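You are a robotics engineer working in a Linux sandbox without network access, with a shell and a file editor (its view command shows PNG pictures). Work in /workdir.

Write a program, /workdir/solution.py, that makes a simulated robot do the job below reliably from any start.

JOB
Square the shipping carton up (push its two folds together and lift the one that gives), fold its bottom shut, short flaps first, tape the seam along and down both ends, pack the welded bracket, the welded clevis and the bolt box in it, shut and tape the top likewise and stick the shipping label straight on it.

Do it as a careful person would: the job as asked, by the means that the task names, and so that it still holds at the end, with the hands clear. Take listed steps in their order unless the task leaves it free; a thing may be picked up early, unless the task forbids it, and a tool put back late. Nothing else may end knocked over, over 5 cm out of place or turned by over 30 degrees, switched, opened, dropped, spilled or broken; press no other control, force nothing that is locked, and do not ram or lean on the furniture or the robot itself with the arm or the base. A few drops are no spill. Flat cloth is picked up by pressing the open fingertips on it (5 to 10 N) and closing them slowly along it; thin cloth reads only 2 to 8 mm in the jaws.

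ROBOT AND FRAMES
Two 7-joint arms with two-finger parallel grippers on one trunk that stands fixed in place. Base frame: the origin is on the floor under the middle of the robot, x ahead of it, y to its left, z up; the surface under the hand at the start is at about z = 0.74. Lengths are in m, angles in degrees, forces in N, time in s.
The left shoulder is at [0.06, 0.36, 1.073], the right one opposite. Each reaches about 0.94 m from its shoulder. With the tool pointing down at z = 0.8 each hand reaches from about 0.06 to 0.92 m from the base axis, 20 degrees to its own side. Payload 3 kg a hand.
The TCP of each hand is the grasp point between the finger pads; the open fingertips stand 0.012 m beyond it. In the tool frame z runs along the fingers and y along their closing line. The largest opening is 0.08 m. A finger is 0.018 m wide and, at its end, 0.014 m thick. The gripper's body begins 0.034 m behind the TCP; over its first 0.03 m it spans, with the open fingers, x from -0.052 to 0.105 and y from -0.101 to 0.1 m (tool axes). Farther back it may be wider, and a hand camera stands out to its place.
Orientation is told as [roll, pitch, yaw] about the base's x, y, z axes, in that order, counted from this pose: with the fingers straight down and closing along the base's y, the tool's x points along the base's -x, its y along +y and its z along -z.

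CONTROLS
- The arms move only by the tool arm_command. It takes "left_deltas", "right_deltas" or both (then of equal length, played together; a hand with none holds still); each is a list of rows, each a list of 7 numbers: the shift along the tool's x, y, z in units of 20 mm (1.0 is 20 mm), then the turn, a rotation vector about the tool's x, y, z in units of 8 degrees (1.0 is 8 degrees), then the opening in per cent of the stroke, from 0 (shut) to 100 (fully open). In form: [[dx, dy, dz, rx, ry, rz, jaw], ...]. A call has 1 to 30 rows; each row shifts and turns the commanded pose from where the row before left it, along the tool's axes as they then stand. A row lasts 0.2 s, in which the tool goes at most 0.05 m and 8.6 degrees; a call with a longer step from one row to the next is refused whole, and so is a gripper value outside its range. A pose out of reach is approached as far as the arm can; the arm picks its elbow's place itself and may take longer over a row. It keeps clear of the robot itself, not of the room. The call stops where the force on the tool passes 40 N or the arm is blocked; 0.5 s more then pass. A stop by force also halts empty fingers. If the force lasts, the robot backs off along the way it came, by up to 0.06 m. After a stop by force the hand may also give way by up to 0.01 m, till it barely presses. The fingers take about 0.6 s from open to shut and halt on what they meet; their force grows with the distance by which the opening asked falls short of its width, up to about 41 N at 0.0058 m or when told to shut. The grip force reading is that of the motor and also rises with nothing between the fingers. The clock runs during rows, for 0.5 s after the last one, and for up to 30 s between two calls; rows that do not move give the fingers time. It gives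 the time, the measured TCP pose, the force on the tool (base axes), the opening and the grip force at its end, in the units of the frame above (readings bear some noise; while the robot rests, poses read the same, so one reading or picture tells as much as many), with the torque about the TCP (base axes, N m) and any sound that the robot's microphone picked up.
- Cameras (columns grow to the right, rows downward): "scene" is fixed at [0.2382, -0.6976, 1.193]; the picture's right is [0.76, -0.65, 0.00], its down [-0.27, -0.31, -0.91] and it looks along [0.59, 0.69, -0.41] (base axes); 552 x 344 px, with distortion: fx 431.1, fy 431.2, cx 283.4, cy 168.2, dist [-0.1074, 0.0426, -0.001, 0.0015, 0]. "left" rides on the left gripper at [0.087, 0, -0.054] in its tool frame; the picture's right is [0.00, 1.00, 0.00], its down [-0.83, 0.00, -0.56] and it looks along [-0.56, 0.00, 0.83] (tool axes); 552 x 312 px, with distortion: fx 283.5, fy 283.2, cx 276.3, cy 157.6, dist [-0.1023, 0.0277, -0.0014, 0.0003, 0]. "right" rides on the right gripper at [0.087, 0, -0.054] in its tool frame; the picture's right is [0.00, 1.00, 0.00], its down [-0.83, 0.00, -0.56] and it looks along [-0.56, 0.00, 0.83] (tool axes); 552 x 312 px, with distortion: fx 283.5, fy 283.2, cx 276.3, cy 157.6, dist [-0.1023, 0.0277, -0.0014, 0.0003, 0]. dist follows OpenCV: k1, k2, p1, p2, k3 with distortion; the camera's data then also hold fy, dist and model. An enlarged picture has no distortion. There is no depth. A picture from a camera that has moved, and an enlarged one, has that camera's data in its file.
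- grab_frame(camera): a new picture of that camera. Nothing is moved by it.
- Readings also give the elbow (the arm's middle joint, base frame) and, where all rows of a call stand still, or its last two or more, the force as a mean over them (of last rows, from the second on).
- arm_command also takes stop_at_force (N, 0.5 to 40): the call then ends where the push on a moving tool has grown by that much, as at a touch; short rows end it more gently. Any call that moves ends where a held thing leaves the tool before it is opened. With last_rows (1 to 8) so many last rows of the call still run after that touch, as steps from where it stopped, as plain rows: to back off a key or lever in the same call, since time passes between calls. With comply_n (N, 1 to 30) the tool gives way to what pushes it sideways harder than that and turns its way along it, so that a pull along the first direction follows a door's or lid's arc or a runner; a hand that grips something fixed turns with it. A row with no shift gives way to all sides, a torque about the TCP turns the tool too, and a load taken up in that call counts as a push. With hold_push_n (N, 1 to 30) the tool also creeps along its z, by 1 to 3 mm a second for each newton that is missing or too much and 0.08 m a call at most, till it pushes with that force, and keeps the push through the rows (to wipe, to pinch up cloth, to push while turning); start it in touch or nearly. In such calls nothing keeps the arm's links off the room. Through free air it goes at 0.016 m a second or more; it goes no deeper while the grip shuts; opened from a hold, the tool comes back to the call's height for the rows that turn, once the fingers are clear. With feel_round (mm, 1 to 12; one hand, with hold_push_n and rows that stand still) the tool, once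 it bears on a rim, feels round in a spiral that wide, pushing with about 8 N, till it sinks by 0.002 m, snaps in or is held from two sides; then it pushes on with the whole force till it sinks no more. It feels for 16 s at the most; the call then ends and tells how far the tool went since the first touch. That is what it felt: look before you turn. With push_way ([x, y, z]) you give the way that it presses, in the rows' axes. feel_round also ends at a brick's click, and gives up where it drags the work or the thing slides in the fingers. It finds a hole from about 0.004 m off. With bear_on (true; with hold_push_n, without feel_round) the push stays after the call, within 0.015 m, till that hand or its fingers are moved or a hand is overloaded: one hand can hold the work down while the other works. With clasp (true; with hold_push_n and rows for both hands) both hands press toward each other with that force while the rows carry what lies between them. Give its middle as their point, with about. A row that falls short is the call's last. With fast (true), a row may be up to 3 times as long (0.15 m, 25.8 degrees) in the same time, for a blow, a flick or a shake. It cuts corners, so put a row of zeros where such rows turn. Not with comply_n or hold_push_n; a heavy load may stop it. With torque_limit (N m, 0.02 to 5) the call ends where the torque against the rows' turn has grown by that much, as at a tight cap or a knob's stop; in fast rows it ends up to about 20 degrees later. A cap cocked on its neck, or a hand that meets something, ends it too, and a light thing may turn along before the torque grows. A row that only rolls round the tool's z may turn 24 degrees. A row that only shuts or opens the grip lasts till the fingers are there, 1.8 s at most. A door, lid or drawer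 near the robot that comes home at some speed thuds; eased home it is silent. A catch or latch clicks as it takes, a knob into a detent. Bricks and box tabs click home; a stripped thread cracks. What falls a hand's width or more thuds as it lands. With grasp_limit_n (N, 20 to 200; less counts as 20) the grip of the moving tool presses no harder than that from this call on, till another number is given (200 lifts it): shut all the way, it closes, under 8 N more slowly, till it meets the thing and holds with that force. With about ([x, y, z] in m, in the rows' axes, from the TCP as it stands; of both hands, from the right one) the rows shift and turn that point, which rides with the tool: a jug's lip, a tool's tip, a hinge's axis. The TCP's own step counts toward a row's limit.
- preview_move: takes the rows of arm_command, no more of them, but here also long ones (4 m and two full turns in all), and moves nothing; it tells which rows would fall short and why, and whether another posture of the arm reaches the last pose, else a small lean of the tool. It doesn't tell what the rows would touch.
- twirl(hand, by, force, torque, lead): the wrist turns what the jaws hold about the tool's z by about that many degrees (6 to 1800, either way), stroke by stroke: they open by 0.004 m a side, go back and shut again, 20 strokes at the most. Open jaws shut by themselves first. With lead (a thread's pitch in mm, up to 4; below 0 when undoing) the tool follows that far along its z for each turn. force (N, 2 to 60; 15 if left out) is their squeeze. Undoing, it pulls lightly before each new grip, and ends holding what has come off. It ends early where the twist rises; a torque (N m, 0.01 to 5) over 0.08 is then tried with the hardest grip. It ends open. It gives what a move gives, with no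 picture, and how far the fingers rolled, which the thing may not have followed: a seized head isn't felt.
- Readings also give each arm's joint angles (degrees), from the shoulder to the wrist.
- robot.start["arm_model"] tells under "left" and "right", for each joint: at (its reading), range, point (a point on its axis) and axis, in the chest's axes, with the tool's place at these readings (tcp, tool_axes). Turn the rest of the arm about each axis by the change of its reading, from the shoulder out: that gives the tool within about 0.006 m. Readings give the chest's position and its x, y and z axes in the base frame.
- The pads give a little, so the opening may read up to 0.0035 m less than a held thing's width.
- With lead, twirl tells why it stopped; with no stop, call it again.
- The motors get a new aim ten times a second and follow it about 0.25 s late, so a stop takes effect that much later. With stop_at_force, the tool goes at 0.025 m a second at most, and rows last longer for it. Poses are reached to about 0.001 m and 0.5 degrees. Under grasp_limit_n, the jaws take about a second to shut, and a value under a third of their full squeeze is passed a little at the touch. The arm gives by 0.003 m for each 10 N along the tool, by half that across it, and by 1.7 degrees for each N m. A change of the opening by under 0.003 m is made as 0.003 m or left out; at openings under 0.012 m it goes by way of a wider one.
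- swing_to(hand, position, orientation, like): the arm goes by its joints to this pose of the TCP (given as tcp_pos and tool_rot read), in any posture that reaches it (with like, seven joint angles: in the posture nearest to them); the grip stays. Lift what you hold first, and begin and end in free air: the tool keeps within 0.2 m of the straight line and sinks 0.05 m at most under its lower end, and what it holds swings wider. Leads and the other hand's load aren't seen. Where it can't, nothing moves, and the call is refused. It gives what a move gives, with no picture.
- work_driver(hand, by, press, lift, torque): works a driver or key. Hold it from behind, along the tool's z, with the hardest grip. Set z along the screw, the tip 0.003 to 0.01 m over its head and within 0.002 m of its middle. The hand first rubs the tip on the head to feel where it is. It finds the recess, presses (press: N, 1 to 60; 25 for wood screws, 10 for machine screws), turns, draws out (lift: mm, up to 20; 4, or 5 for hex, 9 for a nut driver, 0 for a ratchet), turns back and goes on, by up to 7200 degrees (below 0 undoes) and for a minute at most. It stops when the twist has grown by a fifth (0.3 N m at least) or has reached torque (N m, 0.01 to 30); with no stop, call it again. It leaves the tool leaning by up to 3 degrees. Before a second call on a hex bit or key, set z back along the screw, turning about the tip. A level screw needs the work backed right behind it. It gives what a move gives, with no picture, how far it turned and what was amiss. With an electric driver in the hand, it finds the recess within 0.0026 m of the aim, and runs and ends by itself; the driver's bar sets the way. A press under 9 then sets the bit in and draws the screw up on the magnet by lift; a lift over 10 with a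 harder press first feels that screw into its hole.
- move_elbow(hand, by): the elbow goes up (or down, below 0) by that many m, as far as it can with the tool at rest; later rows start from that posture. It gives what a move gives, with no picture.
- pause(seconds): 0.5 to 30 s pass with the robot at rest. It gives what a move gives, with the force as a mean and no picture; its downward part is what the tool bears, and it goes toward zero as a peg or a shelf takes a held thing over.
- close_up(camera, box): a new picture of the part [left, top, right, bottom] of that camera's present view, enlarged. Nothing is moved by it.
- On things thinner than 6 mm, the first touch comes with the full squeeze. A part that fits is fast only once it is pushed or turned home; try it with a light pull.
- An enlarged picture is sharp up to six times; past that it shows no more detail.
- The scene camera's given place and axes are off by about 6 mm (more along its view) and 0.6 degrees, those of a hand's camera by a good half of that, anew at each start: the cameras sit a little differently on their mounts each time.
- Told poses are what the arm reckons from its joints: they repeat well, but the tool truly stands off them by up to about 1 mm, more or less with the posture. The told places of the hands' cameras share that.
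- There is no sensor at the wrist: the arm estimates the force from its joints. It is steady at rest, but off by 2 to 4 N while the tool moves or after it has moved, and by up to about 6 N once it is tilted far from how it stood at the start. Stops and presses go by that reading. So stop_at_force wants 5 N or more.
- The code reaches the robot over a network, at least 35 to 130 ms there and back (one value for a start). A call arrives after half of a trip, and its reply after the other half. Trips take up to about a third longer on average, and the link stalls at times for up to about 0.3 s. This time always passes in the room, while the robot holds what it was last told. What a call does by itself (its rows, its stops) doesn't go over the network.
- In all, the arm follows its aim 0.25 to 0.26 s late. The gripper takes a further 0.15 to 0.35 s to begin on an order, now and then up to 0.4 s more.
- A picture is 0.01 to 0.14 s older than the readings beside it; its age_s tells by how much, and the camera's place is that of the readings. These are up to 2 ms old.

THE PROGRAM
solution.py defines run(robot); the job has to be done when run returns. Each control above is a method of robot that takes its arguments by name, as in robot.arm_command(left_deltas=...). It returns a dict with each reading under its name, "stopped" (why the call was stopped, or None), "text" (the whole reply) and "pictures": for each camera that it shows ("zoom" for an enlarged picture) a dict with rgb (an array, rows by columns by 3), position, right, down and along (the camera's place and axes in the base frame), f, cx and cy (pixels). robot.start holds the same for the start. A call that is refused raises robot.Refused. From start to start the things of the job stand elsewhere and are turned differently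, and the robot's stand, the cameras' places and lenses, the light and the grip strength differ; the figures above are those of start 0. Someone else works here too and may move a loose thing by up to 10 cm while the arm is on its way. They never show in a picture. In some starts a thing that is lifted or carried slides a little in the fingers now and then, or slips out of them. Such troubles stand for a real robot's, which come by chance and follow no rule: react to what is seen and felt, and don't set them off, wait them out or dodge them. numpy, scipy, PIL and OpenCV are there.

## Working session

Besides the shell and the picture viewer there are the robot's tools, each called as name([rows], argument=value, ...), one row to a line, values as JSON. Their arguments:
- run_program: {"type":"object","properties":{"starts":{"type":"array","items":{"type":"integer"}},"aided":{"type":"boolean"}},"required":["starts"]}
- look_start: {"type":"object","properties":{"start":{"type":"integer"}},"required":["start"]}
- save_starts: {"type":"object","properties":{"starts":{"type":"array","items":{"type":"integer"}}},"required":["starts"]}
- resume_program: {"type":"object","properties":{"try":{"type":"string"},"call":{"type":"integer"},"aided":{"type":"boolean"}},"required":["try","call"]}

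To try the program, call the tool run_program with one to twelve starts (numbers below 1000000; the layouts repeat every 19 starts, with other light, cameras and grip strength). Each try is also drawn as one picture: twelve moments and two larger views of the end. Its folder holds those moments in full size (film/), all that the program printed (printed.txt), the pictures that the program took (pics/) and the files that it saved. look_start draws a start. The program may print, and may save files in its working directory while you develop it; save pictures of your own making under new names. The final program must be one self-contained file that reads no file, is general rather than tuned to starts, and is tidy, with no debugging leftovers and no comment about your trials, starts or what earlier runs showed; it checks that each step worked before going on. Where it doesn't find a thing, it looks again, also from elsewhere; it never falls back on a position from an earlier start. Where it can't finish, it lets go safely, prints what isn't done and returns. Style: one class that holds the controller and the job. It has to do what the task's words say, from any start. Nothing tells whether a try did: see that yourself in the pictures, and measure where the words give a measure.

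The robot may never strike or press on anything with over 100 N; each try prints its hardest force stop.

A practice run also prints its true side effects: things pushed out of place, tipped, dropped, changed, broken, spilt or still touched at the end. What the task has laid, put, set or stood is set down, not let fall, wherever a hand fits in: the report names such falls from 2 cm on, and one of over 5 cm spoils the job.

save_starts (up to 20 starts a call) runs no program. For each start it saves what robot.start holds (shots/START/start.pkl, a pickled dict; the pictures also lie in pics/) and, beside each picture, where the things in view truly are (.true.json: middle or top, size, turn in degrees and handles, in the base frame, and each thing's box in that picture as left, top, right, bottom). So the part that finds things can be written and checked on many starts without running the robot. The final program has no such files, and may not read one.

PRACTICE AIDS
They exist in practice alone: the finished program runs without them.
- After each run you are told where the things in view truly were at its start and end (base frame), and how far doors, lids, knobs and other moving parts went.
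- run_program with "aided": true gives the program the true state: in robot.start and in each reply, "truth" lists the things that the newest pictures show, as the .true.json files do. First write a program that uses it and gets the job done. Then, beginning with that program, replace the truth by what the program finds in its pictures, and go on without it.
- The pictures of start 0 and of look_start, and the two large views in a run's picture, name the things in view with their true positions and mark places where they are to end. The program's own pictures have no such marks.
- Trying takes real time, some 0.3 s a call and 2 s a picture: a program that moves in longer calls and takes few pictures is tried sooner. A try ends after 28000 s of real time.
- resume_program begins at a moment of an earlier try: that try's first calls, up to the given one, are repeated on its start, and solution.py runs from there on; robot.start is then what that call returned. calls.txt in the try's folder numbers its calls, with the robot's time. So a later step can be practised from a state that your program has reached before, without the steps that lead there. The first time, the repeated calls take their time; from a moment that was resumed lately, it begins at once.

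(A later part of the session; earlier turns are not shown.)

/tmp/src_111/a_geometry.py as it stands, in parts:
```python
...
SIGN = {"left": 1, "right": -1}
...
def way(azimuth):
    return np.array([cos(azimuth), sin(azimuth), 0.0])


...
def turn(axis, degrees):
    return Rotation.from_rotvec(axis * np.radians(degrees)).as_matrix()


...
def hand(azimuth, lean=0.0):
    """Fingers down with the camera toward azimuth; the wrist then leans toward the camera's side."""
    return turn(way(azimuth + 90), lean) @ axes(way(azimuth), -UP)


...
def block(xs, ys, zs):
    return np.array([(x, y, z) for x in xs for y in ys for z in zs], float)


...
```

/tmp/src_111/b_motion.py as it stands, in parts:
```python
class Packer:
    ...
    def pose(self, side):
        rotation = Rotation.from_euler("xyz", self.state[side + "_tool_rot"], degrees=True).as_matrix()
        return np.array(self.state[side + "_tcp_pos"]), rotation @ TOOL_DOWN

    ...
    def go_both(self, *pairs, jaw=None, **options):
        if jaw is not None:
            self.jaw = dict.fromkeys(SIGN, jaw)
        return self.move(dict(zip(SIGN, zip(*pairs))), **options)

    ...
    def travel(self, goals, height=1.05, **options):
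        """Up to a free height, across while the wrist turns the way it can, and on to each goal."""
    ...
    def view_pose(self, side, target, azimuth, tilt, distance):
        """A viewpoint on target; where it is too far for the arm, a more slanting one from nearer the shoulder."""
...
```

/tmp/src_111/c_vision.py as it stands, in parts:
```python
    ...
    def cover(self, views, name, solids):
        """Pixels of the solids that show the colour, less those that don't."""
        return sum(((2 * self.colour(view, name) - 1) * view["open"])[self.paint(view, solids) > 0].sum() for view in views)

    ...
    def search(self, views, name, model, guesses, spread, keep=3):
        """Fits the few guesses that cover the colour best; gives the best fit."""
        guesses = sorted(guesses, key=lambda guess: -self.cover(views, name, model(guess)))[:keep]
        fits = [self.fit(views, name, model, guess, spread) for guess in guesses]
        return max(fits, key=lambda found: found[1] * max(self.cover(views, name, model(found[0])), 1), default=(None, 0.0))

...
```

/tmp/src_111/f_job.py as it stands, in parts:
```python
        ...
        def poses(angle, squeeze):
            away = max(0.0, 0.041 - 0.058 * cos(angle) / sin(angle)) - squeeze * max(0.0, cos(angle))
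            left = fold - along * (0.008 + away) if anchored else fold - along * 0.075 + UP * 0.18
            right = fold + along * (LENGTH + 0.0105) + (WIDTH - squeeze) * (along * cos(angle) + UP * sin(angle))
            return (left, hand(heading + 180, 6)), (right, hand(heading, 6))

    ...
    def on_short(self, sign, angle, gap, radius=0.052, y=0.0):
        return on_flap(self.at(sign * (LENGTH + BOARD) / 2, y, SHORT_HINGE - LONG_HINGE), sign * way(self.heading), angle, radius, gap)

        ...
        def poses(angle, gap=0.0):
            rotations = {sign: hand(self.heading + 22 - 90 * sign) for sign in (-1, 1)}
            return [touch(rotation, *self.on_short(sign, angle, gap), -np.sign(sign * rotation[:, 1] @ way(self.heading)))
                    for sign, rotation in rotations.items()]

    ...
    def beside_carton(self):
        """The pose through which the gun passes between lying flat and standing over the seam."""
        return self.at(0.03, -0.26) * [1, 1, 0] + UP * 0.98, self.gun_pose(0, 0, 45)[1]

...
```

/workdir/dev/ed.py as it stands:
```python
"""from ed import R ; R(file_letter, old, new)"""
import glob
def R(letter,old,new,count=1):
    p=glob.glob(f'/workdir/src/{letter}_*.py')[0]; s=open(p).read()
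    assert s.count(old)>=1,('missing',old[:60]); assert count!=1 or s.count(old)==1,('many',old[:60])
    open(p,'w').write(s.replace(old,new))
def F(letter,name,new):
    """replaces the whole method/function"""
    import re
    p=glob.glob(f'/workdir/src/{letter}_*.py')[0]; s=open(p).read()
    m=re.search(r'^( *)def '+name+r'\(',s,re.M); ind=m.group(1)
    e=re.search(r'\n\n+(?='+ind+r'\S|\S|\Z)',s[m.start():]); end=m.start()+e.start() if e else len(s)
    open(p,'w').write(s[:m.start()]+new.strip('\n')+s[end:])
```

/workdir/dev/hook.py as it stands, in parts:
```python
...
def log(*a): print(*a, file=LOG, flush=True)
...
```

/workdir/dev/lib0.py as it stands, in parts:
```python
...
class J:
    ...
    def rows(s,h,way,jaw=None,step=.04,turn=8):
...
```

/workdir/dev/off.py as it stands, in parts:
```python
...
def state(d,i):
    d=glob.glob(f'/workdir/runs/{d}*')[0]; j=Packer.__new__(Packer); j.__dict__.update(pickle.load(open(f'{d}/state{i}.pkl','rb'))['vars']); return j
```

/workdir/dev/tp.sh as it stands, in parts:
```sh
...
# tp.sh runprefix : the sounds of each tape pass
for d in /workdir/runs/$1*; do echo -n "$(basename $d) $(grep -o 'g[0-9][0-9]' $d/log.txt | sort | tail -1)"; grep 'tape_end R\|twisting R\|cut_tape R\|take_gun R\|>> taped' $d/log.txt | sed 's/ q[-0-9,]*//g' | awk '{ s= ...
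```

```bash
cd /workdir; grep -B12 -A22 "^#73 " runs/111_start306/log.txt | cut -c1-230 | grep -v "File\|\^\^\|^    "; grep -B4 -A12 "^#364 " runs/111_start305/log.txt | cut -c1-330 | grep "^#"
```

```text
#63 pic13 left
#64 pic14 right
#65 123 look/travel L 626,119,1086 F-0,0,-2 w70.7 q20,18,3,90,4,83,21 R 625,-400,1086 F-0,-1,1 w80.0 q10,10,-15,102,2,80,-5
#66 pic15 left
#67 pic16 right
#68 128 look/travel L 598,-49,1014 F0,1,-0 w70.7 q25,25,15,93,-7,62,-49 R 634,-501,1009 F-1,-1,1 w80.0 q-1,10,-12,116,-2,52,-122
#69 pic17 left
#70 pic18 right
  >> find_lying () [  0.5968  -0.3193 -91.4093   1.7148]  match 0.94
#71 132 open_tube/travel L 594,-120,802 F1,-1,-2 w43.8 q29,50,14,88,-9,41,-46 R 584,-522,808 F0,-2,2 w44.2 q-6,27,-11,125,21,32,-123
#72 134 repeat/open_tube L 595,-120,754 F-1,1,3 w43.5 q30,55,13,85,-10,38,-46 R 584,-521,759 F-1,-2,2 w44.2 q-8,34,-8,123,24,27,-125
#73 135 repeat/open_tube L 595,-124,754 F-0,-0,-0 w43.5 q30,56,13,84,-10,38,-46 R 584,-515,759 F0,-1,0 w44.2 q-8,34,-8,124,24,26,-125 !! stopped in row 1 (left hand): the force on the tool passed its limit at 40 N (the readings ar
  !! LET GO elf.move(dict(zip(SIGN, zip(*pairs))), **options)
RuntimeError: stopped in row 1 (left hand): the force on the tool passed its limit at 40 N (the readings are from after the stop); the commanded pose is now the measured one

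#74 136 let_go/let_go
#75 138 let_go/grip L 595,-124,754 F0,1,-1 w63.7 q30,56,13,84,-10,38,-46
#76 139 let_go/grip R 584,-515,759 F0,-1,0 w64.0 q-8,34,-8,123,24,26,-125
#77 140 let_go/let_go L 595,-122,773 F1,-0,-0 w63.7 q30,53,14,86,-10,39,-46
#78 142 let_go/let_go L 594,-122,1031 F-0,-0,-2 w63.7 q27,32,18,82,-6,64,-47
#79 144 let_go/let_go R 584,-517,778 F-0,-0,1 w64.0 q-7,31,-9,124,23,28,-124
#80 146 let_go/let_go R 583,-518,1030 F0,0,-0 w64.0 q-4,3,-14,121,8,58,-111
#81 150 rest/travel L 499,499,1072 F-1,-0,-1 w63.7 q-8,-15,-9,135,-3,60,-15
#82 153 rest/travel R 500,-500,1070 F1,0,0 w64.0 q-10,-15,-8,135,-2,60,-16
#83 157 look/travel L 596,-49,1016 F0,0,-1 w63.7 q23,25,17,93,-8,62,-48 R 634,-501,1009 F0,-1,1 w64.0 q-5,10,-8,116,-2,52,-122
#84 pic19 left
#85 pic20 right
  >> find_lying () [  0.5967  -0.3192 -91.5922   2.3625]  match 0.98
#86 161 open_tube/travel L 594,-120,804 F-1,1,-1 w43.8 q29,49,14,88,-10,40,-46 R 584,-522,811 F-2,-2,0 w44.2 q-9,26,-9,125,19,32,-122
#87 163 repeat/open_tube L 594,-120,754 F-0,1,1 w43.8 q30,55,13,85,-11,37,-45 R 584,-521,761 F1,-0,1 w44.2 q-11,33,-6,123,22,26,-124
#360 730 draw_tape/press L 679,-139,860 F-4,0,10 w80.1 q19,56,21,74,39,42,-99
#361 731 draw_tape/press L 680,-139,860 F-6,2,16 w80.1 q19,57,21,74,39,42,-99
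#362 734 tape_once/draw_tape R 568,-175,1049 F-0,1,8 w22.1g21 q-82,46,96,140,53,27,50 !! heard: rip, rip, rip
#363 741 tape_once/draw_tape R 405,-147,970 F-4,0,-3 w22.1g22 q-88,99,86,174,36,-28,-7
#364 742 draw_tape/tape_end R 405,-146,968 F-5,-0,-3 w22.1g22 q-88,99,84,174,35,-28,-8 !! right hand out of reach, approached as far as the arm can: row 2 (row 2: joint 2, 4 at its end (1 is at the shoulder); short by 0.005 m and 1.0 degrees)
#365 744 let_go/let_go
#366 746 let_go/let_go R 406,-296,988 F-4,1,-4 w22.4g22 q-130,60,101,172,50,28,-10 !! heard: snap
#367 749 let_go/let_go R 658,-453,979 F-3,4,-5 w22.4g23 q-86,54,69,116,37,50,14
```

```bash
cd /workdir; grep "^#" runs/111_start305/log.txt | grep " R " | sed 's/ L [^R]*R / R /' | cut -c1-110 | awk -F'[# ]' '$2>=318 && $2<=352'; python3 - <<'EOF'
import glob,re,collections
st=collections.defaultdict(list)
for f in glob.glob('/workdir/runs/111*/log.txt')+glob.glob('/workdir/runs/101*/log.txt'):
    for l in open(f):
        if not l.startswith('#'): continue
        p=l.split()
        for m in re.finditer(r' ([LR]) [-0-9,]+ F\S+ w\S+ q(\S+)',l):
            q=[int(x) for x in m.group(2).split(',')]
            st[p[2]+' '+m.group(1)].append(q[2])
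import numpy as np
for k,v in sorted(st.items()):
    v=np.array(v)
    if np.abs(v).max()>38: print(f'{k:45s} n{len(v):4d}', np.percentile(v,[0,5,50,95,100]).round())
EOF
```

```text
#318 641 repeat/raise_longs R 648,-326,981 F-1,2,1 w63.4 q-71,34,72,121,4,43,-87
#319 644 look/travel R 702,-376,1059 F-3,1,0 w63.4 q-55,33,62,95,-19,71,-90
#322 648 tuck_longs/travel R 662,-238,974 F-3,1,1 w79.6 q-38,28,55,110,-27,57,-52
#323 650 fold_top/tuck_longs R 662,-237,904 F-2,2,-0 w79.6 q-34,34,49,111,-33,50,-48
#324 652 fold_top/tuck_longs R 662,-238,836 F-1,1,6 w79.8 q-30,41,44,111,-40,45,-44
#326 659 fold_top/tuck_longs R 662,-238,966 F-2,2,0 w79.6 q-38,29,55,110,-28,56,-51
#327 661 fold_top/tuck_longs R 646,-336,893 F-2,1,1 w47.6 q-67,46,64,122,-9,36,-85
#328 668 fold_top/tuck_longs R 664,-228,871 F-2,1,5 w47.3 q-60,62,66,120,-4,26,-89
#329 669 fold_top/tuck_longs R 663,-227,868 F-3,-1,4 w47.3 q-60,63,65,120,-4,26,-89
#330 670 fold_top/hold_longs R 664,-226,859 F-4,0,8 w47.3 q-59,64,64,119,-5,25,-90
#338 684 fold_top/hold_longs R 663,-246,956 F-4,3,-1 w47.6 q-67,56,74,121,-2,33,-85
#339 687 look/travel R 701,-378,1059 F-2,1,1 w47.6 q-58,36,67,94,-23,72,-88
#341 689 look/travel R 774,-393,1056 F-3,0,0 w47.6 q-38,54,60,60,-28,91,-107
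#343 693 look/travel R 788,-518,940 F0,2,2 w47.6 q-32,54,40,64,-45,80,-55
#345 698 grip_handle/travel R 773,-508,828 F-2,2,-0 w79.6 q-34,47,24,96,-42,26,34
#346 701 take_gun/grip_handle R 773,-508,770 F-2,2,3 w79.6 q-31,54,20,93,-44,22,36
#347 702 grip_handle/grip R 773,-508,769 F-2,2,2 w22.1g22 q-31,54,20,92,-44,22,36
#348 704 tape_once/take_gun R 773,-508,798 F-0,1,-5 w22.1g22 q-34,51,23,94,-44,24,36
#349 709 tape_once/draw_tape R 827,-218,983 F-2,1,-4 w22.1g22 q-38,63,57,79,30,49,70
#350 710 tape_once/draw_tape R 820,-216,984 F-3,1,-4 w22.1g22 q-39,62,58,82,31,48,69
#351 714 draw_tape/tape_far_end_twisting R 805,-214,1032 F-3,2,-5 w22.1g22 q-43,57,61,87,32,47,69 !! heard: ri
#352 717 tape_once/draw_tape R 793,-213,1056 F-4,-1,-5 w22.1g22 q-44,53,62,89,34,48,72
catch_longs/travel L                          n   6 [36. 37. 44. 56. 59.]
crease_both_shorts/travel L                   n  23 [ 5.  9. 34. 46. 52.]
crease_each_short/travel L                    n  25 [ 6. 11. 27. 39. 41.]
crease_each_short/travel R                    n  50 [-9. -9. -6. 39. 50.]
draw_tape/cut_tape R                          n 148 [-34. -27.  -4.  94.  98.]
draw_tape/press L                             n 149 [11. 16. 32. 45. 52.]
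draw_tape/press R                             n  77 [-31. -19.  -4.  53.  65.]
draw_tape/tape_end R                          n 336 [-36. -20.  -2.  63. 104.]
draw_tape/tape_far_end_twisting R             n   8 [-29. -25.  -6.  57.  61.]
flip/clasp_walls L                            n  46 [24. 24. 39. 49. 53.]
flip/unclasp L                                n  46 [28. 29. 52. 58. 62.]
fold_bottom/hold_longs L                      n 115 [-21. -15.  32.  50.  56.]
fold_bottom/tuck_longs L                      n  69 [14. 17. 42. 51. 58.]
fold_top/hold_longs L                         n 115 [-29. -25.  19.  40.  47.]
fold_top/hold_longs R                         n  46 [15. 15. 16. 72. 76.]
fold_top/tuck_longs L                         n  69 [ 0.  9. 26. 41. 45.]
fold_top/tuck_longs R                         n 138 [ 3.  5. 16. 64. 67.]
grip_handle/travel R                          n  52 [-42. -28. -12.  29.  38.]
hold_longs/press R                            n  30 [-33. -14.  12.  63.  66.]
label/rub_label R                             n  84 [-46. -42. -14.  -6.   9.]
lay_label/grip L                              n  26 [-9.  4. 18. 46. 47.]
let_go/grip L                                 n  22 [-93. -86.  10.  49.  53.]
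let_go/grip R                                 n  22 [-24. -24.  -2.  18.  45.]
let_go/let_go L                               n  42 [-93. -85.  12.  50.  54.]
let_go/let_go R                               n  46 [-23. -23.  -2.  47. 101.]
look/travel L                                 n 653 [-114.   -8.   16.   41.   50.]
look/travel R                                 n 923 [-93. -37.  -5.  54.  71.]
pick/grip R                                   n  82 [-39.  -5.   8.  14.  15.]
pick/travel L                                 n  89 [-93. -11.  13.  31.  34.]
pick/travel R                                 n  82 [-44.  -7.  10.  17.  18.]
put_in/grip R                                 n  69 [-26. -14.   1.  56.  57.]
put_in/pick R                                 n 234 [-42.  -7.   9.  15.  16.]
put_in/travel R                               n  73 [-27. -14.   6.  62.  63.]
raise_longs/travel R                          n  23 [ 5.  5.  6. 57. 60.]
relay/set_down L                              n 216 [-56. -22.  -2.  22.  31.]
relay/travel L                                n  76 [-41. -20.  -2.  21.  25.]
repeat/crease_both_shorts L                   n  92 [ 5.  9. 32. 46. 51.]
repeat/crease_each_short L                    n  50 [ 6. 10. 26. 41. 42.]
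repeat/crease_each_short R                    n 125 [-9. -9. -6. 34. 42.]
repeat/lay_label L                            n 147 [-31.  -9.  17.  45.  52.]
repeat/put_in R                               n 138 [-31. -17.   1.  75.  77.]
repeat/raise_longs R                          n  69 [ 5.  6.  8. 66. 75.]
repeat/slide_home L                           n   4 [ 6.  7. 23. 41. 43.]
repeat/spread L                               n  69 [20. 21. 40. 44. 48.]
repeat/stand_up L                             n 161 [ 7. 11. 45. 66. 74.]
repeat/take_label L                           n  71 [-54. -34.  -5.  20.  49.]
repeat/tape_once L                            n  48 [11. 16. 34. 45. 52.]
rest/travel L                                 n 296 [-92. -27.  -4.  20. 113.]
rest/travel R                                 n 206 [-119.  -54.  -16.   31.   39.]
return_gun/set_down R                         n 144 [-55. -40. -22.  26.  38.]
rub_label/travel R                            n  63 [-42. -40. -13.  -6.   8.]
set_down/grip R                               n  49 [-47. -34. -20.  21.  34.]
slide_home/clasp_walls L                      n   4 [30. 30. 35. 41. 41.]
slide_home/unclasp L                          n   4 [31. 31. 38. 46. 46.]
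spread/travel L                               n  23 [21. 23. 40. 41. 45.]
stand_up/travel L                             n  23 [14. 19. 57. 73. 78.]
take_label/grip L                             n  24 [-43. -23.  -6.  18.  45.]
take_label/travel L                           n  24 [-56. -49.  -6.  19.  53.]
tape_once/catch_longs L                       n   6 [35. 36. 42. 54. 57.]
tape_once/draw_tape L                         n 150 [-30. -22.  27.  44.  52.]
tape_once/draw_tape R                         n 438 [-36. -19.  -1.  62. 121.]
tape_once/hold_longs L                        n  30 [-14. -12.  38.  58.  60.]
tape_once/return_gun R                        n  49 [-52. -37. -22.  23.  36.]
tape_once/take_gun R                          n  52 [-40. -25. -10.  26.  38.]
tuck_longs/travel L                           n  46 [ 0.  6. 29. 53. 61.]
tuck_longs/travel R                           n  46 [-22. -18.   5.  53.  59.]
turn_over/flip L                              n 115 [26. 29. 51. 66. 67.]
```

```bash
cd /workdir; python3 - <<'EOF'
import glob,re
for f in sorted(glob.glob('/workdir/runs/111*/log.txt')+glob.glob('/workdir/runs/101*/log.txt')):
    step=0; out=[]; last=None
    for l in open(f):
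        if l.startswith('==== step'): step=int(l.split()[2]); continue
        if not l.startswith('#') or step not in (3,6,7): continue
        p=l.split()
        m=re.search(r' R [-0-9,]+ F\S+ w\S+ q(\S+)',l)
        if not m: continue
        q=[int(x) for x in m.group(1).split(',')]
        key=p[2]
        for name,short in (('crease_each_short','cr'),('raise_longs','ra'),('tuck_longs','tu'),('take_gun','tg'),('tape_end','te'),('cut_tape','cu')):
            if name in key:
                if last==short: out[-1]=f'{short}{q[2]}' + (f'(q2 {q[1]})' if short=='te' and q[1]>60 else '')
                else: out.append(f'{short}{q[2]}')
                last=short
    print(f.split('/')[3], ' '.join(out))
EOF
grep "^#" runs/111_start305/log.txt | grep " R " | sed 's/ L [^R]*R / R /' | cut -c1-110 | awk -F'[# ]' '$2>=288 && $2<=318'
```

```text
101_start247 tg-24 te-11 cu-13 cr31 ra66 tu64 tg26 te88 cu93 tg-4 te9 cu8
101_start248 tg-16 te9 cu7 cr39 ra75 tu67 tg27 te67(q2 96) cu82
101_start249 tg-25 te-20 cu-19 cr33 ra68 tu64 tg33 te91 cu95
101_start254 tg-16 te-12 cu-12 cr-8 ra7 tu17 tg1 te7 cu8
101_start256 tg-22 te-20 cu-18 tg-40 te-36 cu-34 cr-9 ra6 tu15 tg-1 te3 cu4
101_start263 tg-23 te-20 cu-18 cr-9 ra5 tu16 tg-1 te5 cu5
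101_start265 tg-21 te-28 cu-31 cr-9 ra6 tu16 tg-14 te-4 cu-4 tg-11 te-2 cu-2
101_start268 tg-23 te-19 cu-17 cr-6 ra10 tu20 tg0 te7 cu7
101_start273 tg-18 te-15 cu-14 cr-8 ra6 tu17 tg1 te7 cu8
101_start275 tg-23 te-22 cu-19 cr-9 ra6 tu16 tg-1 te4 cu5
101_start282 tg-26 te-22 cu-21 cr-8 ra6 tu16 tg-1 te6 cu6
101_start284 tg-16 te-13 cu-11 cr-9 ra6 tu16 tg-2 te6 cu6
111_start300 tg-13 te-12 cu-10 cr-9 ra6 tu16 tg0 te4 cu4
111_start301 tg-21 te-20 cu-17 cr-9 ra6 tu16 tg-2 te5 cu5
111_start302 tg-24 te-23 cu-20 cr-9 ra6 tu16 tg0 te4 cu4
111_start303 
111_start304 tg-19 te-8 cu-9 cr-4 ra11 tu23 tg4 te20 cu18
111_start305 tg-17 te8 cu5 cr34 ra72 tu65 tg23 te84 tg-28 te-4 cu-6
111_start306 tg-20 te-18 cu-16 cr25 ra54 tu58 tg26 te58 cu58
111_start307 tg-21 te-17 cu-15 cr-8 ra7 tu17 tg1 te7 cu8
111_start308 tg-15 te-14 cu-12 cr-9 ra6 tu16 tg3 te6 cu6
111_start309 tg-10 te-12 cu-9 cr31 ra62 tu62 tg38 te74 cu72
111_start310 tg-10 te-12 cu-10 cr-9 ra6 tu16 tg2 te5 cu5
111_start311 tg-18 te-14 cu-13 cr-8 ra6 tu17 tg1 te6 cu7
#288 562 put_in/pick R 596,265,838 F1,1,0 w70.7 q47,58,4,72,-38,29,58
#289 565 put_in/pick R 596,265,778 F-2,2,1 w70.7 q48,65,2,67,-38,26,60
#290 567 pick/grip R 596,265,778 F-2,2,1 w44.5g22 q48,65,2,67,-38,26,60
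#291 568 put_in/pick R 596,265,807 F-2,0,-1 w44.5g22 q48,61,3,70,-38,27,59
#292 574 put_in/travel R 680,-3,948 F-2,3,-1 w44.5g22 q-6,49,50,82,-39,68,-121
#293 576 repeat/put_in R 626,-186,812 F-3,3,14 w44.5g22 q-28,43,46,115,-47,42,-123
#294 579 put_in/grip R 626,-186,814 F-2,3,2 w54.6 q-28,43,46,115,-47,42,-124
#295 581 repeat/put_in R 624,-187,975 F0,1,0 w54.6 q-41,26,63,115,-29,56,-134
#296 584 look/travel R 703,-380,1058 F-1,2,-0 w54.6 q-47,27,51,95,-10,70,-96
#300 593 look/travel R 680,-197,992 F0,3,2 w54.6 q-9,41,31,74,-7,94,30
#302 596 rest/travel R 499,-501,1069 F-2,2,-1 w54.6 q-37,-15,18,135,5,60,-22
#305 606 crease_each_short/travel R 533,-197,916 F-0,2,0 w47.6 q-23,8,42,137,-8,37,34
#306 612 repeat/crease_each_short R 610,-210,827 F-1,1,5 w47.6 q-16,31,31,121,-27,35,44
#307 614 repeat/crease_each_short R 585,-206,885 F-3,1,-1 w47.6 q-22,21,38,127,-20,38,40
#308 616 crease_each_short/travel R 798,-242,916 F-1,1,-1 w47.6 q-11,50,30,72,-25,64,30
#309 622 repeat/crease_each_short R 722,-229,827 F-2,3,5 w47.6 q-15,45,30,96,-28,46,37
#310 624 repeat/crease_each_short R 746,-234,885 F-2,1,-1 w47.6 q-16,43,32,90,-26,55,35
#311 625 repeat/crease_each_short R 746,-234,984 F-3,2,-1 w47.6 q-17,36,34,87,-21,64,32
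#312 629 look/travel R 703,-380,1059 F-2,3,-0 w47.6 q-54,32,61,95,-18,71,-91
#315 634 raise_longs/travel R 641,-360,855 F-1,2,1 w63.4 q-63,46,57,122,-4,33,-93
#316 638 repeat/raise_longs R 654,-283,912 F-3,-2,2 w63.4 q-59,40,62,122,-0,33,-85
#317 640 repeat/raise_longs R 647,-326,900 F-2,1,-0 w63.4 q-63,41,62,122,-1,35,-89
#318 641 repeat/raise_longs R 648,-326,981 F-1,2,1 w63.4 q-71,34,72,121,4,43,-87
```

```bash
cd /workdir; for d in runs/111* ; do echo $d; grep "repeat/open_tube" $d/log.txt | sed 's/ q[-0-9,]*//g; s/ w[0-9.]*//g; s/repeat.open_tube//' | cut -c1-90 | head -4; done 2>/dev/null | paste - - - - - | cut -c1-290 | head -12; grep "repeat/open_tube" runs/111_start306/log.txt | sed 's/ q[-0-9,]*//g; s/ w[0-9.]*//g; s/repeat.open_tube//' | cut -c1-90 | head -9
```

```text
runs/111_start300	#46 86  L 582,-120,754 F1,-0,1 R 622,-519,762 F-1,1,2	#47 87  L 584,-125,754 F-0,4,2 R 620,-514,761 F-0,-3,0	#48 88  L 585,-126,753 F-4,20,4 R 620,-514,769 F1,-20,1	#49 90  L 586,-126,753 F-6,24,6 R 620,-512,782 F2,-23,4
runs/111_start301	#39 79  L 593,-110,753 F-0,2,3 R 594,-512,759 F2,-0,3	#40 80  L 594,-116,753 F0,5,4 R 594,-506,758 F1,-3,-2	#41 81  L 595,-117,753 F-2,21,7 R 594,-506,760 F2,-20,1	#42 83  L 596,-117,753 F-4,26,9 R 594,-506,767 F0,-23,2
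runs/111_start302	#39 78  L 596,-126,754 F-2,-1,2 R 591,-528,760 F-0,-0,1	#40 79  L 597,-131,754 F-3,1,0 R 591,-521,760 F0,-1,1	#41 80  L 598,-133,754 F-4,18,3 R 590,-522,761 F1,-18,0	#42 82  L 599,-133,754 F-6,23,4 R 590,-521,767 F1,-24,2
runs/111_start303	runs/111_start304	#61 120  L 587,40,756 F-0,-4,-0 R 591,-362,761 F1,2,0	#62 121  L 587,34,755 F0,1,0 R 591,-356,761 F1,-3,0	#63 122  L 589,33,755 F-4,17,4 R 591,-356,761 F1,-17,1
#64 124  L 589,33,755 F-3,22,4 R 591,-355,767 F1,-22,2	runs/111_start305	#33 67  L 651,4,754 F-1,-1,2 R 642,-398,761 F-1,0,-1	#34 68  L 651,-2,754 F-1,3,1 R 643,-391,761 F-1,-2,-1	#35 69  L 653,-2,754 F-3,18,5 R 643,-391,761 F-1,-16,0
#36 71  L 654,-2,754 F-4,27,7 R 643,-390,767 F-2,-22,-1	runs/111_start306	#72 134  L 595,-120,754 F-1,1,3 R 584,-521,759 F-1,-2,2	#73 135  L 595,-124,754 F-0,-0,-0 R 584,-515,759 F0,-1,0 !! stopped in row 1 (left hand): 	#87 163  L 594,-120,754 F-0,1,1 R 584,-521,761 F1,-0,1
#88 164  L 594,-126,754 F0,4,0 R 583,-515,761 F2,-3,1	runs/111_start307	#52 102  L 597,-60,753 F-1,-0,2 R 598,-460,761 F-2,-0,1	#53 102  L 597,-66,753 F-2,5,3 R 598,-455,761 F-3,-7,0	#54 104  L 598,-66,753 F-4,21,6 R 598,-455,767 F-2,-21,1
#55 105  L 598,-66,753 F-3,22,6 R 598,-453,780 F-3,-24,1	runs/111_start308	#33 68  L 599,-67,754 F-0,-1,1 R 593,-469,761 F1,0,0	#34 69  L 600,-73,754 F-0,1,2 R 592,-463,760 F1,-2,-1	#35 70  L 602,-74,754 F-1,20,3 R 592,-463,761 F0,-20,-0
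#36 72  L 603,-74,754 F-2,24,4 R 593,-462,768 F0,-24,0	runs/111_start309	#77 139  L 599,-117,756 F-0,0,0 R 585,-518,760 F1,0,2	#78 139  L 599,-122,754 F-1,4,-2 R 585,-512,759 F0,-3,0	#79 141  L 600,-122,754 F-0,11,1 R 585,-511,760 F-1,-11,-1
#80 142  L 601,-123,754 F-1,21,2 R 585,-512,762 F-1,-21,-1	runs/111_start310	#33 68  L 591,-104,754 F-1,2,3 R 598,-504,761 F0,-1,2	#34 69  L 592,-109,753 F-1,4,1 R 598,-499,761 F0,-5,0	#35 70  L 594,-110,753 F-3,20,6 R 598,-499,769 F2,-20,-0
#36 71  L 594,-110,753 F-4,24,6 R 597,-497,782 F1,-24,0	runs/111_start311	#39 76  L 592,-56,755 F1,-0,1 R 588,-458,761 F2,1,1	#40 77  L 592,-63,754 F-0,3,1 R 588,-452,761 F-1,-3,0	#41 78  L 594,-63,754 F-1,20,4 R 588,-452,767 F0,-17,1
#42 80  L 594,-63,754 F-2,27,6 R 588,-450,780 F-1,-25,2				
#72 134  L 595,-120,754 F-1,1,3 R 584,-521,759 F-1,-2,2
#73 135  L 595,-124,754 F-0,-0,-0 R 584,-515,759 F0,-1,0 !! stopped in row 1 (left hand): 
#87 163  L 594,-120,754 F-0,1,1 R 584,-521,761 F1,-0,1
#88 164  L 594,-126,754 F0,4,0 R 583,-515,761 F2,-3,1
#89 166  L 596,-127,754 F-1,19,3 R 584,-515,762 F1,-18,1
#90 167  L 596,-127,754 F-2,26,6 R 584,-515,768 F1,-24,2
#91 168  L 596,-127,754 F-2,26,5 R 583,-514,782 F0,-26,4
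#92 170  L 596,-127,754 F-1,21,4 R 584,-511,794 F-1,-24,4
#93 171  L 596,-126,754 F1,17,2 R 584,-507,806 F-0,-17,3
```

```bash
cd /workdir/dev; python3 - <<'EOF'
from ed import *
F('b','rest','''    def swivel(self, side):
        """How far the elbow has swung from its upright place; below 0, the shoulder soon runs into its end."""
        return self.state[side + "_joint angles"][2] * SIGN[side]

    def rest(self, *sides):
        """Takes the hands out of the way and their elbows back up; a high arm with a joint at its end swings there."""
        def away(side):
            return np.linalg.norm(spots[side] - self.aim[side][0]) > 0.01

        spots = {side: np.array([0.5, 0.5 * SIGN[side], 1.07]) for side in sides}
        try:
            self.travel({side: (spots[side], hand(180)) for side in sides if away(side)})
        except RuntimeError:
            if self.state["stopped"] or min(self.aim[side][0][2] for side in sides) < 0.99:
                raise
        for side in sides:
            if away(side) or abs(self.swivel(side)) > 8:
                with suppress(self.robot.Refused):
                    self.state = self.robot.swing_to(hand=side, position=spots[side].tolist(), orientation=[0.0, 0.0, 0.0],
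                                                     like=[-15.0 * SIGN[side], -12.0, 0.0, 135.0, 0.0, 60.0, -15.0 * SIGN[side]])
                self.aim[side] = self.pose(side)
''')
R('b','max(map(len, rows.values())), 30)','max(map(len, rows.values()), default=0), 30)')
R('b','''        self.travel({side: self.view_pose(side, *wish) for side, wish in wishes.items()}, height)
''','''        self.rest(*[side for side in wishes if self.swivel(side) < -30])
        self.travel({side: self.view_pose(side, *wish) for side, wish in wishes.items()}, height)
''')
R('f','''        self.go_both(poses(shear, 0.0))
''','''        self.go_both(poses(shear, 0.0), step=0.002)
''')
R('f','{1: [(-0.047, -0.039), (-0.031, -0.02), (-0.013, -0.002)]','{1: [(-0.047, -0.042), (-0.033, -0.024), (-0.014, -0.003)]')
EOF
cd ..; grep -n "def move" -A3 src/b_motion.py; grep -h "let_go/rest\|/rest " runs/111*/log.txt | awk '{print $3}' | sort | uniq -c; grep -c "rest/travel" runs/111_start300/log.txt; grep -B1 "/rest " runs/111_start300/log.txt | cut -c1-150
```

```text
30:    def move(self, routes, step=0.045, **options):
31-        """Plays each hand's poses together, in rows of at most step; True if a touch that was asked for ended it."""
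32-        rows = {side: [] for side in routes}
33-        for poses in zip(*routes.values()):
     11 clasp_walls/rest
     10 crease_each_short/rest
      3 find/rest
      2 label/rest
      3 lay_label/rest
      3 let_go/rest
      4 put_in/rest
      3 relay/rest
      1 taped/rest
      1 turn_carton/rest
17
#94 168 rest/travel L 498,500,1070 F-2,2,-1 w80.0 q-45,-17,26,135,8,60,-24
#95 170 turn_carton/rest L 500,500,1070 F-1,1,0 w80.0 q-17,-15,-1,135,-0,60,-17
--
#175 348 rest/travel R 500,-500,1070 F-1,0,1 w47.8 q28,-20,-43,134,-15,61,-6
#176 350 clasp_walls/rest R 500,-500,1070 F-2,0,2 w47.8 q7,-16,-24,135,-7,60,-12
--
#268 553 rest/travel R 501,-499,1071 F-2,-1,-0 w54.2 q-49,-17,30,134,9,61,-25
#269 556 crease_each_short/rest R 501,-500,1070 F-1,-0,-0 w54.2 q6,-16,-23,135,-7,60,-12
```

```bash
cd /workdir/dev; python3 - <<'EOF'
from ed import *
R('b','''        """How far the elbow has swung from its upright place; below 0, the shoulder soon runs into its end."""
        return self.state[side + "_joint angles"][2] * SIGN[side]
''','''        """How far the elbow has swung outward; far to either side, the shoulder soon runs into its ends."""
        return self.state[side + "_joint angles"][2]
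''')
R('b','if away(side) or abs(self.swivel(side)) > 8:','if away(side) or not -26 < self.swivel(side) < 8:')
R('b','if self.swivel(side) < -30]','if self.swivel(side) < -45]')
EOF
cd ..; grep -h -B1 "look/travel" runs/111*/log.txt runs/101*/log.txt | grep -A1 "q[-0-9]*,[-0-9]*,-\(4[6-9]\|[5-9][0-9]\|1[0-9][0-9]\)," | grep "^#" | sed 's/ F[-0-9,]* w[0-9.g]*//g' | cut -c1-130 | head -40
```

```text
#18 36 relay/set_down L 554,242,875 q74,20,-56,142,-12,18,54
#19 40 look/travel L 546,249,929 q122,-33,-106,124,-30,65,35
#30 51 rest/travel L 619,-35,1010 q164,-69,-92,82,-66,92,67 !! left hand out of reach, approached as far as the arm can: row 1 (ro
#31 52 look/travel L 620,-34,1020 q164,-67,-93,82,-64,92,66 !! left hand out of reach, approached as far as the arm can: row 1 (ro
#32 53 look/travel L 622,-32,1030 q164,-66,-93,81,-63,92,66 R 500,-500,1070 q-18,-14,0,135,0,60,-18 !! left hand out of reach, app
#187 371 look/travel R 573,-169,1004 q72,7,-53,124,7,52,23
#405 844 label/rub_label R 638,-249,902 q55,28,-46,118,28,46,1
#406 847 look/travel R 687,-256,996 q38,43,-45,76,30,97,0
#36 58 relay/set_down L 559,242,883 q70,17,-53,141,-18,20,57
#37 61 look/travel L 553,251,930 q129,-26,-114,123,-22,62,28
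#255 518 relay/set_down L 574,290,876 q58,17,-46,145,6,6,29
#256 521 look/travel L 548,290,930 q117,-31,-106,125,-30,64,30
#391 821 label/rub_label R 637,-252,902 q55,28,-46,118,28,45,-1
#392 824 look/travel R 692,-258,996 q36,44,-43,74,29,98,-0
#180 350 look/travel R 576,-172,1004 q79,9,-60,123,10,53,20
#203 387 look/travel R 696,-457,1134 q24,24,-46,84,27,86,-123
#204 pic36 right
#207 393 look/travel R 724,-623,940 q20,47,-50,89,26,54,-123
#245 476 look/travel L 629,-88,1134 q22,28,19,74,-2,71,-41 R 697,-456,1133 q33,29,-59,83,34,88,-127
#248 478 look/travel L 631,-88,1134 q22,28,19,74,-2,71,-41 R 698,-457,1133 q33,30,-59,83,34,88,-127
#254 491 look/travel R 572,-261,1004 q96,39,-93,126,44,65,-12
#244 459 look/travel L 626,-86,1134 q18,28,25,76,-4,70,-40 R 695,-453,1133 q33,28,-58,84,33,88,-126
#247 462 look/travel L 629,-87,1133 q18,28,25,75,-5,71,-40 R 695,-456,1134 q33,28,-58,84,33,88,-126
#253 475 look/travel R 570,-255,1004 q97,38,-93,126,44,64,-8
#167 339 look/travel R 577,-257,1003 q60,2,-48,128,2,51,19
```

```bash
cd /workdir; grep -h ">> find_standing ((90, 90),) " runs/1[01]*/log.txt runs/09*/log.txt | sed 's/.*\] \[//; s/\].*match//' | awk '{for(i=1;i<=5;i++){if(NR==1||$i<mn[i])mn[i]=$i; if(NR==1||$i>mx[i])mx[i]=$i}} END{print NR; for(i=1;i<=5;i++) print mn[i], mx[i]}'; grep -h ">> find_standing ((90, 90),) " runs/1[01]*/log.txt runs/09*/log.txt | sed 's/.*\] \[//; s/\].*match//' | awk '$1<80||$2<80||$3<80||$4<80' | head; awk '{ if (length($0)>130) c++; if (length($0)>120) d++; if (length($0)>m) m=length($0)} END {print c, d, m}' src/*.py
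```

```text
112
90. 90.
95.2668 106.482
90.3972 95.2101
88.7597 96.182
0.74 1.00
18 65 144
```

```bash
cd /workdir; which black ruff yapf autopep8 pyflakes flake8; python3 -c "import pyflakes" 2>&1; awk '{ if (length($0)>120) print substr(FILENAME,5,1) ":" FNR ":" $0 }' src/*.py
```

```text
Traceback (most recent call last):
  File "<string>", line 1, in <module>
    import pyflakes
ModuleNotFoundError: No module named 'pyflakes'
a:26:# The tape gun: the middle of its roll and where it is gripped (its own frame), the lean at which the handle's tail bears
a:27:# on the hand, so that the head can't sag, and the roller and the blade from the grip (toward the tail, toward the roll).
a:39:CORNERS = {"bracket": (0.046, 0.029, 180, 0.043), "clevis": (0.044, -0.033, 180, 0.044), "bolt box": (-0.046, 0, 0, 0.064)}
a:156:    outline = [(-0.022, 0.0045), (0.022, 0.0045)] + [(0.0137 * cos(a), 0.027 + 0.0137 * sin(a)) for a in range(20, 161, 35)]
a:172:BOUNDS = {**SHAPES, "feeder": [*SHAPES["feeder"], block((-1.5 * PANEL, 0), (-PANEL, PANEL), (0.07, LABEL_HEIGHT + 0.002))],
a:173:          "gun": [SHAPES["gun"][0], disc(0.0365, 0.0095, 0.05, (0, 0.058)), block((0.08, 0.154), (-0.063, -0.01), (0, 0.058))]}
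a:176:                 ON_BOTTOM: [block((-0.116, 0.116), (-0.081, 0.081), (0, 0.18)), block((-0.11, 0.11), (-0.153, 0.153), (0, 0.125))]}
b:47:            self.state = self.robot.arm_command(**{side + "_deltas": rows[side][first:first + 30] for side in rows}, **options)
b:94:                       turn(UP, (end - begin) * t) @ Rotation.from_rotvec(spin * t).as_matrix() @ start[1]) for t in (0.5, 1)]
b:116:                    self.state = self.robot.swing_to(hand=side, position=spots[side].tolist(), orientation=[0.0, 0.0, 0.0],
b:117:                                                     like=[-15.0 * SIGN[side], -12.0, 0.0, 135.0, 0.0, 60.0, -15.0 * SIGN[side]])
b:148:                    self.shift(side, [0, -0.15, 0.02] if name == "gun" else UP * max(0.03, 0.96 - self.aim[side][0][2]), step=0.02)
b:194:        self.aim.update({side: self.pose(side) for side in wishes if np.linalg.norm(self.pose(side)[0] - self.aim[side][0]) > 0.0025})
c:6:        lens = np.array([[picture["f"], 0, picture["cx"]], [0, picture.get("fy", picture["f"]), picture["cy"]], [0, 0, 1]])
c:86:        return sum(((2 * self.colour(view, name) - 1) * view["open"])[self.paint(view, solids) > 0].sum() for view in views)
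c:160:        return max(fits, key=lambda found: found[1] * max(self.cover(views, name, model(found[0])), 1), default=(None, 0.0))
c:176:                            "feeder": ((0.03, 0, 0.05), range(-40, 41, 20))}.get(name, ((0, 0, 0.018), range(0, 180, 15)))
c:183:        if name == "gun" and self.gun_home is not None and (match < 0.6 or self.cover(views, name, placed(SHAPES[name][1:], place)) < 0):
c:204:                solids = [np.clip(solid, [-1, least_v, -1], [most_u, 1, 1]) for solid, least_v, most_u in zip(solids, (-1, 0.016), (-0.045, 1))]
c:206:            return placed([(solid - GUN_ROLL) @ rotation.T for solid in solids], (x, y, 0), TABLE + 0.027 * (1 + abs(sin(roll))))
c:211:                    for point in self.spots(views, "gun", handles[0][2], 1.15) if point[1] < 0 for heading, handle in handles.items()]
c:218:                and min(self.cover(views, name, [solid]) for name, solid in zip(("gun", "gun or tape"), model(values))) > 50]
d:15:                wish = {"gun": ((x - 0.02, y, TABLE + 0.03), 260 + wrap(heading, 180), 20, 0.26 if self.gun_home is None else 0.42),
d:44:            place, match = self.search(views, "card", lying_carton, [self.places["carton"], *guesses], (0.04, 0.04, 10, 15))
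d:59:        """Notes the place of the upright carton; stands are likely angles of its (short, long) flaps. Gives the flaps' angles."""
d:67:            values, match = self.search(views, "card", self.standing_carton, guesses, (0.03, 0.03, 10, 4, 15, 15, 15, 15))
d:90:        values, match = self.fit(views, "card", lying_carton, self.places["carton"], (0.03, 0.03, 5, 0.05), calibrate=True)
e:21:        return min(points[:, 2].min() - TABLE, *(self.clearance(points + UP * height, name) for height in (0, 0.04, 0.08)))
e:24:        """Poses that hold a part across its width, the plainest first; for packing, those from which it hangs low enough."""
e:34:            ways = [(30, 0.778, 0.025, 0, 0), (-30, 0.778, -0.025, 0, 0)] if name == "bolt box" else [(0, shallow, 0, 0, 0)]
e:35:        return [(np.array([*place[:2], height]) + way(azimuth) * aside, turn(way(azimuth), cant) @ hand(azimuth + askew, lean))
e:36:                for lean, height, aside, askew, cant in ways for azimuth in 180 + wrap(place[2], 180) + np.array([0, 180])]
e:76:        bulk = np.vstack([disc(0, 0, 0.055, [TABLE - start[0][2]]), *(hand_points((0, pose[1]), 0.04)[::5] for pose in (start, end))])
e:78:        return start[0][2] + next((lift for lift in (0.03, 0.06, 0.1) if self.clearance(points + UP * lift, name) > 0.012), 0.19)
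e:81:        """A roomy place left of least_y where this hand can put the part, best one that the right hand can pack it from."""
e:94:            if self.room(side, pose, name) > 0.003 and (self.level != ON_BOTTOM or self.best_grasp("right", name, spot, True)):
f:51:                    *[(goal, 13) for goal in range(41, 98, 7)], (103, 12), (111, 10), (120, 8), (130, 6), (137, 5), (110, 5), (95, 4)]
f:68:        """Clasps the lying tube by its ends and stands it on its top flaps; the hands end high enough to clear the feeder."""
f:75:        end = np.array([ahead, max(self.work_spot()[1], 0.26 - np.sqrt(0.765 ** 2 - (ahead - 0.08) ** 2)), ON_FLAPS + 0.0175])
f:106:        return on_flap(self.at(sign * (LENGTH + BOARD) / 2, y, SHORT_HINGE - LONG_HINGE), sign * way(self.heading), angle, radius, gap)
f:120:            return [touch(rotation, *self.on_short(sign, angle, gap), -np.sign(sign * rotation[:, 1] @ way(self.heading)))
f:134:        steps = [start, (start[0], goal[1], start[2]), *np.linspace((start[0], goal[1], start[2]), (start[0], *goal[1:]), 17), goal]
f:135:        poses = [(np.array([x, y, 0.972]) + turn(UP, heading - start[2]) @ arm, hand(heading)) for x, y, heading in steps]
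f:155:        self.go("right", raised(self.push_long(-1, start, 0.03), 0.1), self.push_long(-1, start, 0.02), step=0.025, jaw=60)
f:193:            return touch(hand(self.heading + 180), *self.on_short(sign, angle, gap, np.interp(angle, (0, 50), (0.066, 0.052)), -0.025))
f:210:                return [touch(hand(self.heading + 90 * sign, 35), *self.on_long(sign, -outward, gap, 0.066)) for sign in (1, -1)]
f:255:        """Poses of the right fingertips along as many of the points as some stance reaches; an upright hand turns by spin."""
f:281:        spin = np.clip(wrap(self.gun_home[2] - self.places["gun"][2]), -100, 100) * (np.linalg.norm(goal - start) < 0.12)
f:282:        poses = self.longest_stroke([start + (goal - start) * [share ** 2, share, 0] for share in np.linspace(0, 1, 9)], spin)
f:298:        arc = [(head + 0.288 * (UP * sin(slope) - way(heading) * cos(slope)), hand(heading + 180, 35)) for slope in range(70, -1, -5)]
f:328:        """Poses that stand the gun up beside the carton and take it round to the far end, its head low over the work top."""
f:349:        """Rolls the tape onto the far (+1) or near (-1) end, in short strokes: the jaws bear most under a growing push."""
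f:351:        strokes = {1: [(-0.047, -0.042), (-0.033, -0.024), (-0.014, -0.003)], -1: [(-0.009, -0.009), (-0.02, -0.031), (-0.037, -0.046)]}
f:363:        """For a weak grip, which bears more the further it is pried: one stroke while the wrist twists on. The gun slides a little."""
f:368:        rolling = [pose(h, 10, np.interp(h, (-0.044, -0.038, 0.0), (2, 6, 13))) for h in (-0.044, -0.041, *np.linspace(-0.038, 0, 8))]
f:369:        self.go("right", pose(-0.046, -2, 0), pose(-0.046, 6, 0), *rolling, pose(0, 4, 6), pose(0.002, -2, 0), step=0.006)
f:390:        self.go("right", gun(0.129, -0.002, 5), gun(0.129, 0.012, 5), gun(0.122, 0.021, 5), gun(0.106, 0.021, 5), step=0.006)
f:411:        self.go("right", self.gun_pose(-0.03, 0.06, 15, y=-0.03), self.gun_pose(0.05, 0.05, 20, y=-0.17), self.beside_carton(),
f:424:        track += [(sign * (LENGTH / 2 + BOARD), h, sign * way(self.heading)) for sign in (1, -1) for h in (-0.016, -0.03, -0.044)]
f:428:            if not any(self.sample(view, view["tint"][..., 0] + sheen * np.log(view["light"]), points) @ [-1, 1, 1, -1] > 0.11
f:477:            self.go_both([shifted(self.aim[side], way(self.heading + 90) * aside * sign + UP * up) for side, sign in SIGN.items()], step=step)
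f:507:            return [touch(hand(self.heading + 90 * sign, 22), point, -normal) for sign, (point, normal) in contacts.items()]
f:567:        self.go("left", *[shifted(grasp, -way(heading) * back + UP * up) for back, up in ((0.005, 0.02), (0.015, 0.05), (0.03, 0.12))],
f:580:        """Lays the label along the seam, far end first; the right hand pins that end while the left fingers slide off."""
f:617:            views, "label", lambda place: placed(SHAPES["label"], place, self.at(0, 0, 0.002)[2]), guesses, (0.03, 0.03, 10))which: no black in (/usr/local/sbin:/usr/local/bin:/usr/sbin:/usr/bin:/sbin:/bin)
which: no ruff in (/usr/local/sbin:/usr/local/bin:/usr/sbin:/usr/bin:/sbin:/bin)
which: no yapf in (/usr/local/sbin:/usr/local/bin:/usr/sbin:/usr/bin:/sbin:/bin)
which: no autopep8 in (/usr/local/sbin:/usr/local/bin:/usr/sbin:/usr/bin:/sbin:/bin)
which: no pyflakes in (/usr/local/sbin:/usr/local/bin:/usr/sbin:/usr/bin:/sbin:/bin)
which: no flake8 in (/usr/local/sbin:/usr/local/bin:/usr/sbin:/usr/bin:/sbin:/bin)
```

```bash
cd /workdir; cat src/[a-z]_*.py > /tmp/before_wrap.py; cat > /tmp/wrap.py <<'EOF'
import glob,re
files={f[4]:f for f in sorted(glob.glob('src/*.py'))}
text={k:open(f).read().split('\n') for k,f in files.items()}
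# (file, line, the text before which the line is broken)
B=[('a',39,'"bolt box": (-0.046'),('a',172,'"feeder": [*'),('a',173,'block((0.08, 0.154)'),('a',176,'block((-0.11, 0.11)'),
('b',47,'**options)'),('b',94,'for t in (0.5, 1)]'),('b',148,'step=0.02)'),('b',194,'if np.linalg.norm(self.pose'),
('c',6,'[0, picture.get'),('c',86,'for view in views)'),('c',160,'default='),('c',183,'or self.cover('),('c',204,'for solid, least_v'),('c',206,'TABLE + 0.027'),
('c',211,'for heading, handle in'),('c',218,'for name, solid in'),('d',15,'0.26 if self'),('d',44,'(0.04, 0.04, 10, 15)'),('d',67,'(0.03, 0.03, 10, 4'),('d',90,'calibrate=True'),
('e',21,'*(self.clearance'),('e',35,'turn(way(azimuth), cant)'),('e',36,'for azimuth in'),('e',76,'*(hand_points'),('e',78,'if self.clearance'),('e',94,'or self.best_grasp'),
('f',51,'(103, 12)'),('f',75,'ON_FLAPS + 0.0175'),('f',106,'sign * way(self.heading), angle'),('f',120,'-np.sign('),('f',134,'*np.linspace('),('f',135,'for x, y, heading in'),
('f',155,'step=0.025'),('f',193,'*self.on_short('),('f',210,'for sign in (1, -1)]'),('f',282,'for share in'),('f',298,'for slope in'),('f',351,'-1: [('),('f',368,'for h in (-0.044'),
('f',369,'step=0.006'),('f',390,'step=0.006'),('f',411,'self.beside_carton()'),('f',424,'for sign in (1, -1)'),('f',477,'for side, sign in'),('f',507,'for sign, (point'),('f',567,'for back, up in')]
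def opener(lines,i,col):
    s='\n'.join(lines[max(0,i-6):i]+[lines[i][:col]]); st=[]; c=0; q=None
    for ch in s:
        if ch=='\n': c=0; continue
        if q: q=None if ch==q else q
        elif ch=='"': q=ch
        elif ch in '([{': st.append(c)
        elif ch in ')]}' and st: st.pop()
        c+=1
    return st[-1]+1
for k,n,mark in sorted(B,key=lambda b:(b[0],-b[1])):
    L=text[k]; i=n-1; col=L[i].rindex(mark) if mark.startswith(('step','for','if','**')) else L[i].index(mark)
    L[i:i+1]=[L[i][:col].rstrip(),' '*opener(L,i,col)+L[i][col:]]
for k,f in files.items(): open(f,'w').write('\n'.join(text[k]))
EOF
python3 /tmp/wrap.py; cat src/[a-z]_*.py > /tmp/after_wrap.py; python3 -c "
import ast;print(ast.dump(ast.parse(open('/tmp/before_wrap.py').read()))==ast.dump(ast.parse(open('/tmp/after_wrap.py').read())))"; diff /tmp/before_wrap.py /tmp/after_wrap.py | grep '^>' | cut -c3- | awk 'NR%2==0 {s=$0; sub(/[^ ].*/,"",s); if (length(s)>48) print prev "\n" $0} {prev=$0}'; awk '{ if (length($0)>120) print substr(FILENAME,5,1) ":" FNR ":" substr($0,1,60) }' src/*.py
```

```text
True
        if name == "gun" and self.gun_home is not None and (match < 0.6
                                                            or self.cover(views, name, placed(SHAPES[name][1:], place)) < 0):
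            if self.room(side, pose, name) > 0.003 and (self.level != ON_BOTTOM
                                                        or self.best_grasp("right", name, spot, True)):
a:26:# The tape gun: the middle of its roll and where it is gripp
a:27:# on the hand, so that the head can't sag, and the roller an
a:157:    outline = [(-0.022, 0.0045), (0.022, 0.0045)] + [(0.0137
b:118:                    self.state = self.robot.swing_to(hand=si
b:119:                                                     like=[-
c:179:                            "feeder": ((0.03, 0, 0.05), rang
c:187:                                                            
d:61:        """Notes the place of the upright carton; stands are
e:25:        """Poses that hold a part across its width, the plai
e:35:            ways = [(30, 0.778, 0.025, 0, 0), (-30, 0.778, -
e:86:        """A roomy place left of least_y where this hand can
f:69:        """Clasps the lying tube by its ends and stands it o
f:264:        """Poses of the right fingertips along as many of th
f:290:        spin = np.clip(wrap(self.gun_home[2] - self.places["
f:339:        """Poses that stand the gun up beside the carton and
f:360:        """Rolls the tape onto the far (+1) or near (-1) end
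f:375:        """For a weak grip, which bears more the further it 
f:445:            if not any(self.sample(view, view["tint"][..., 0
f:600:        """Lays the label along the seam, far end first; the
f:637:            views, "label", lambda place: placed(SHAPES["lab
```

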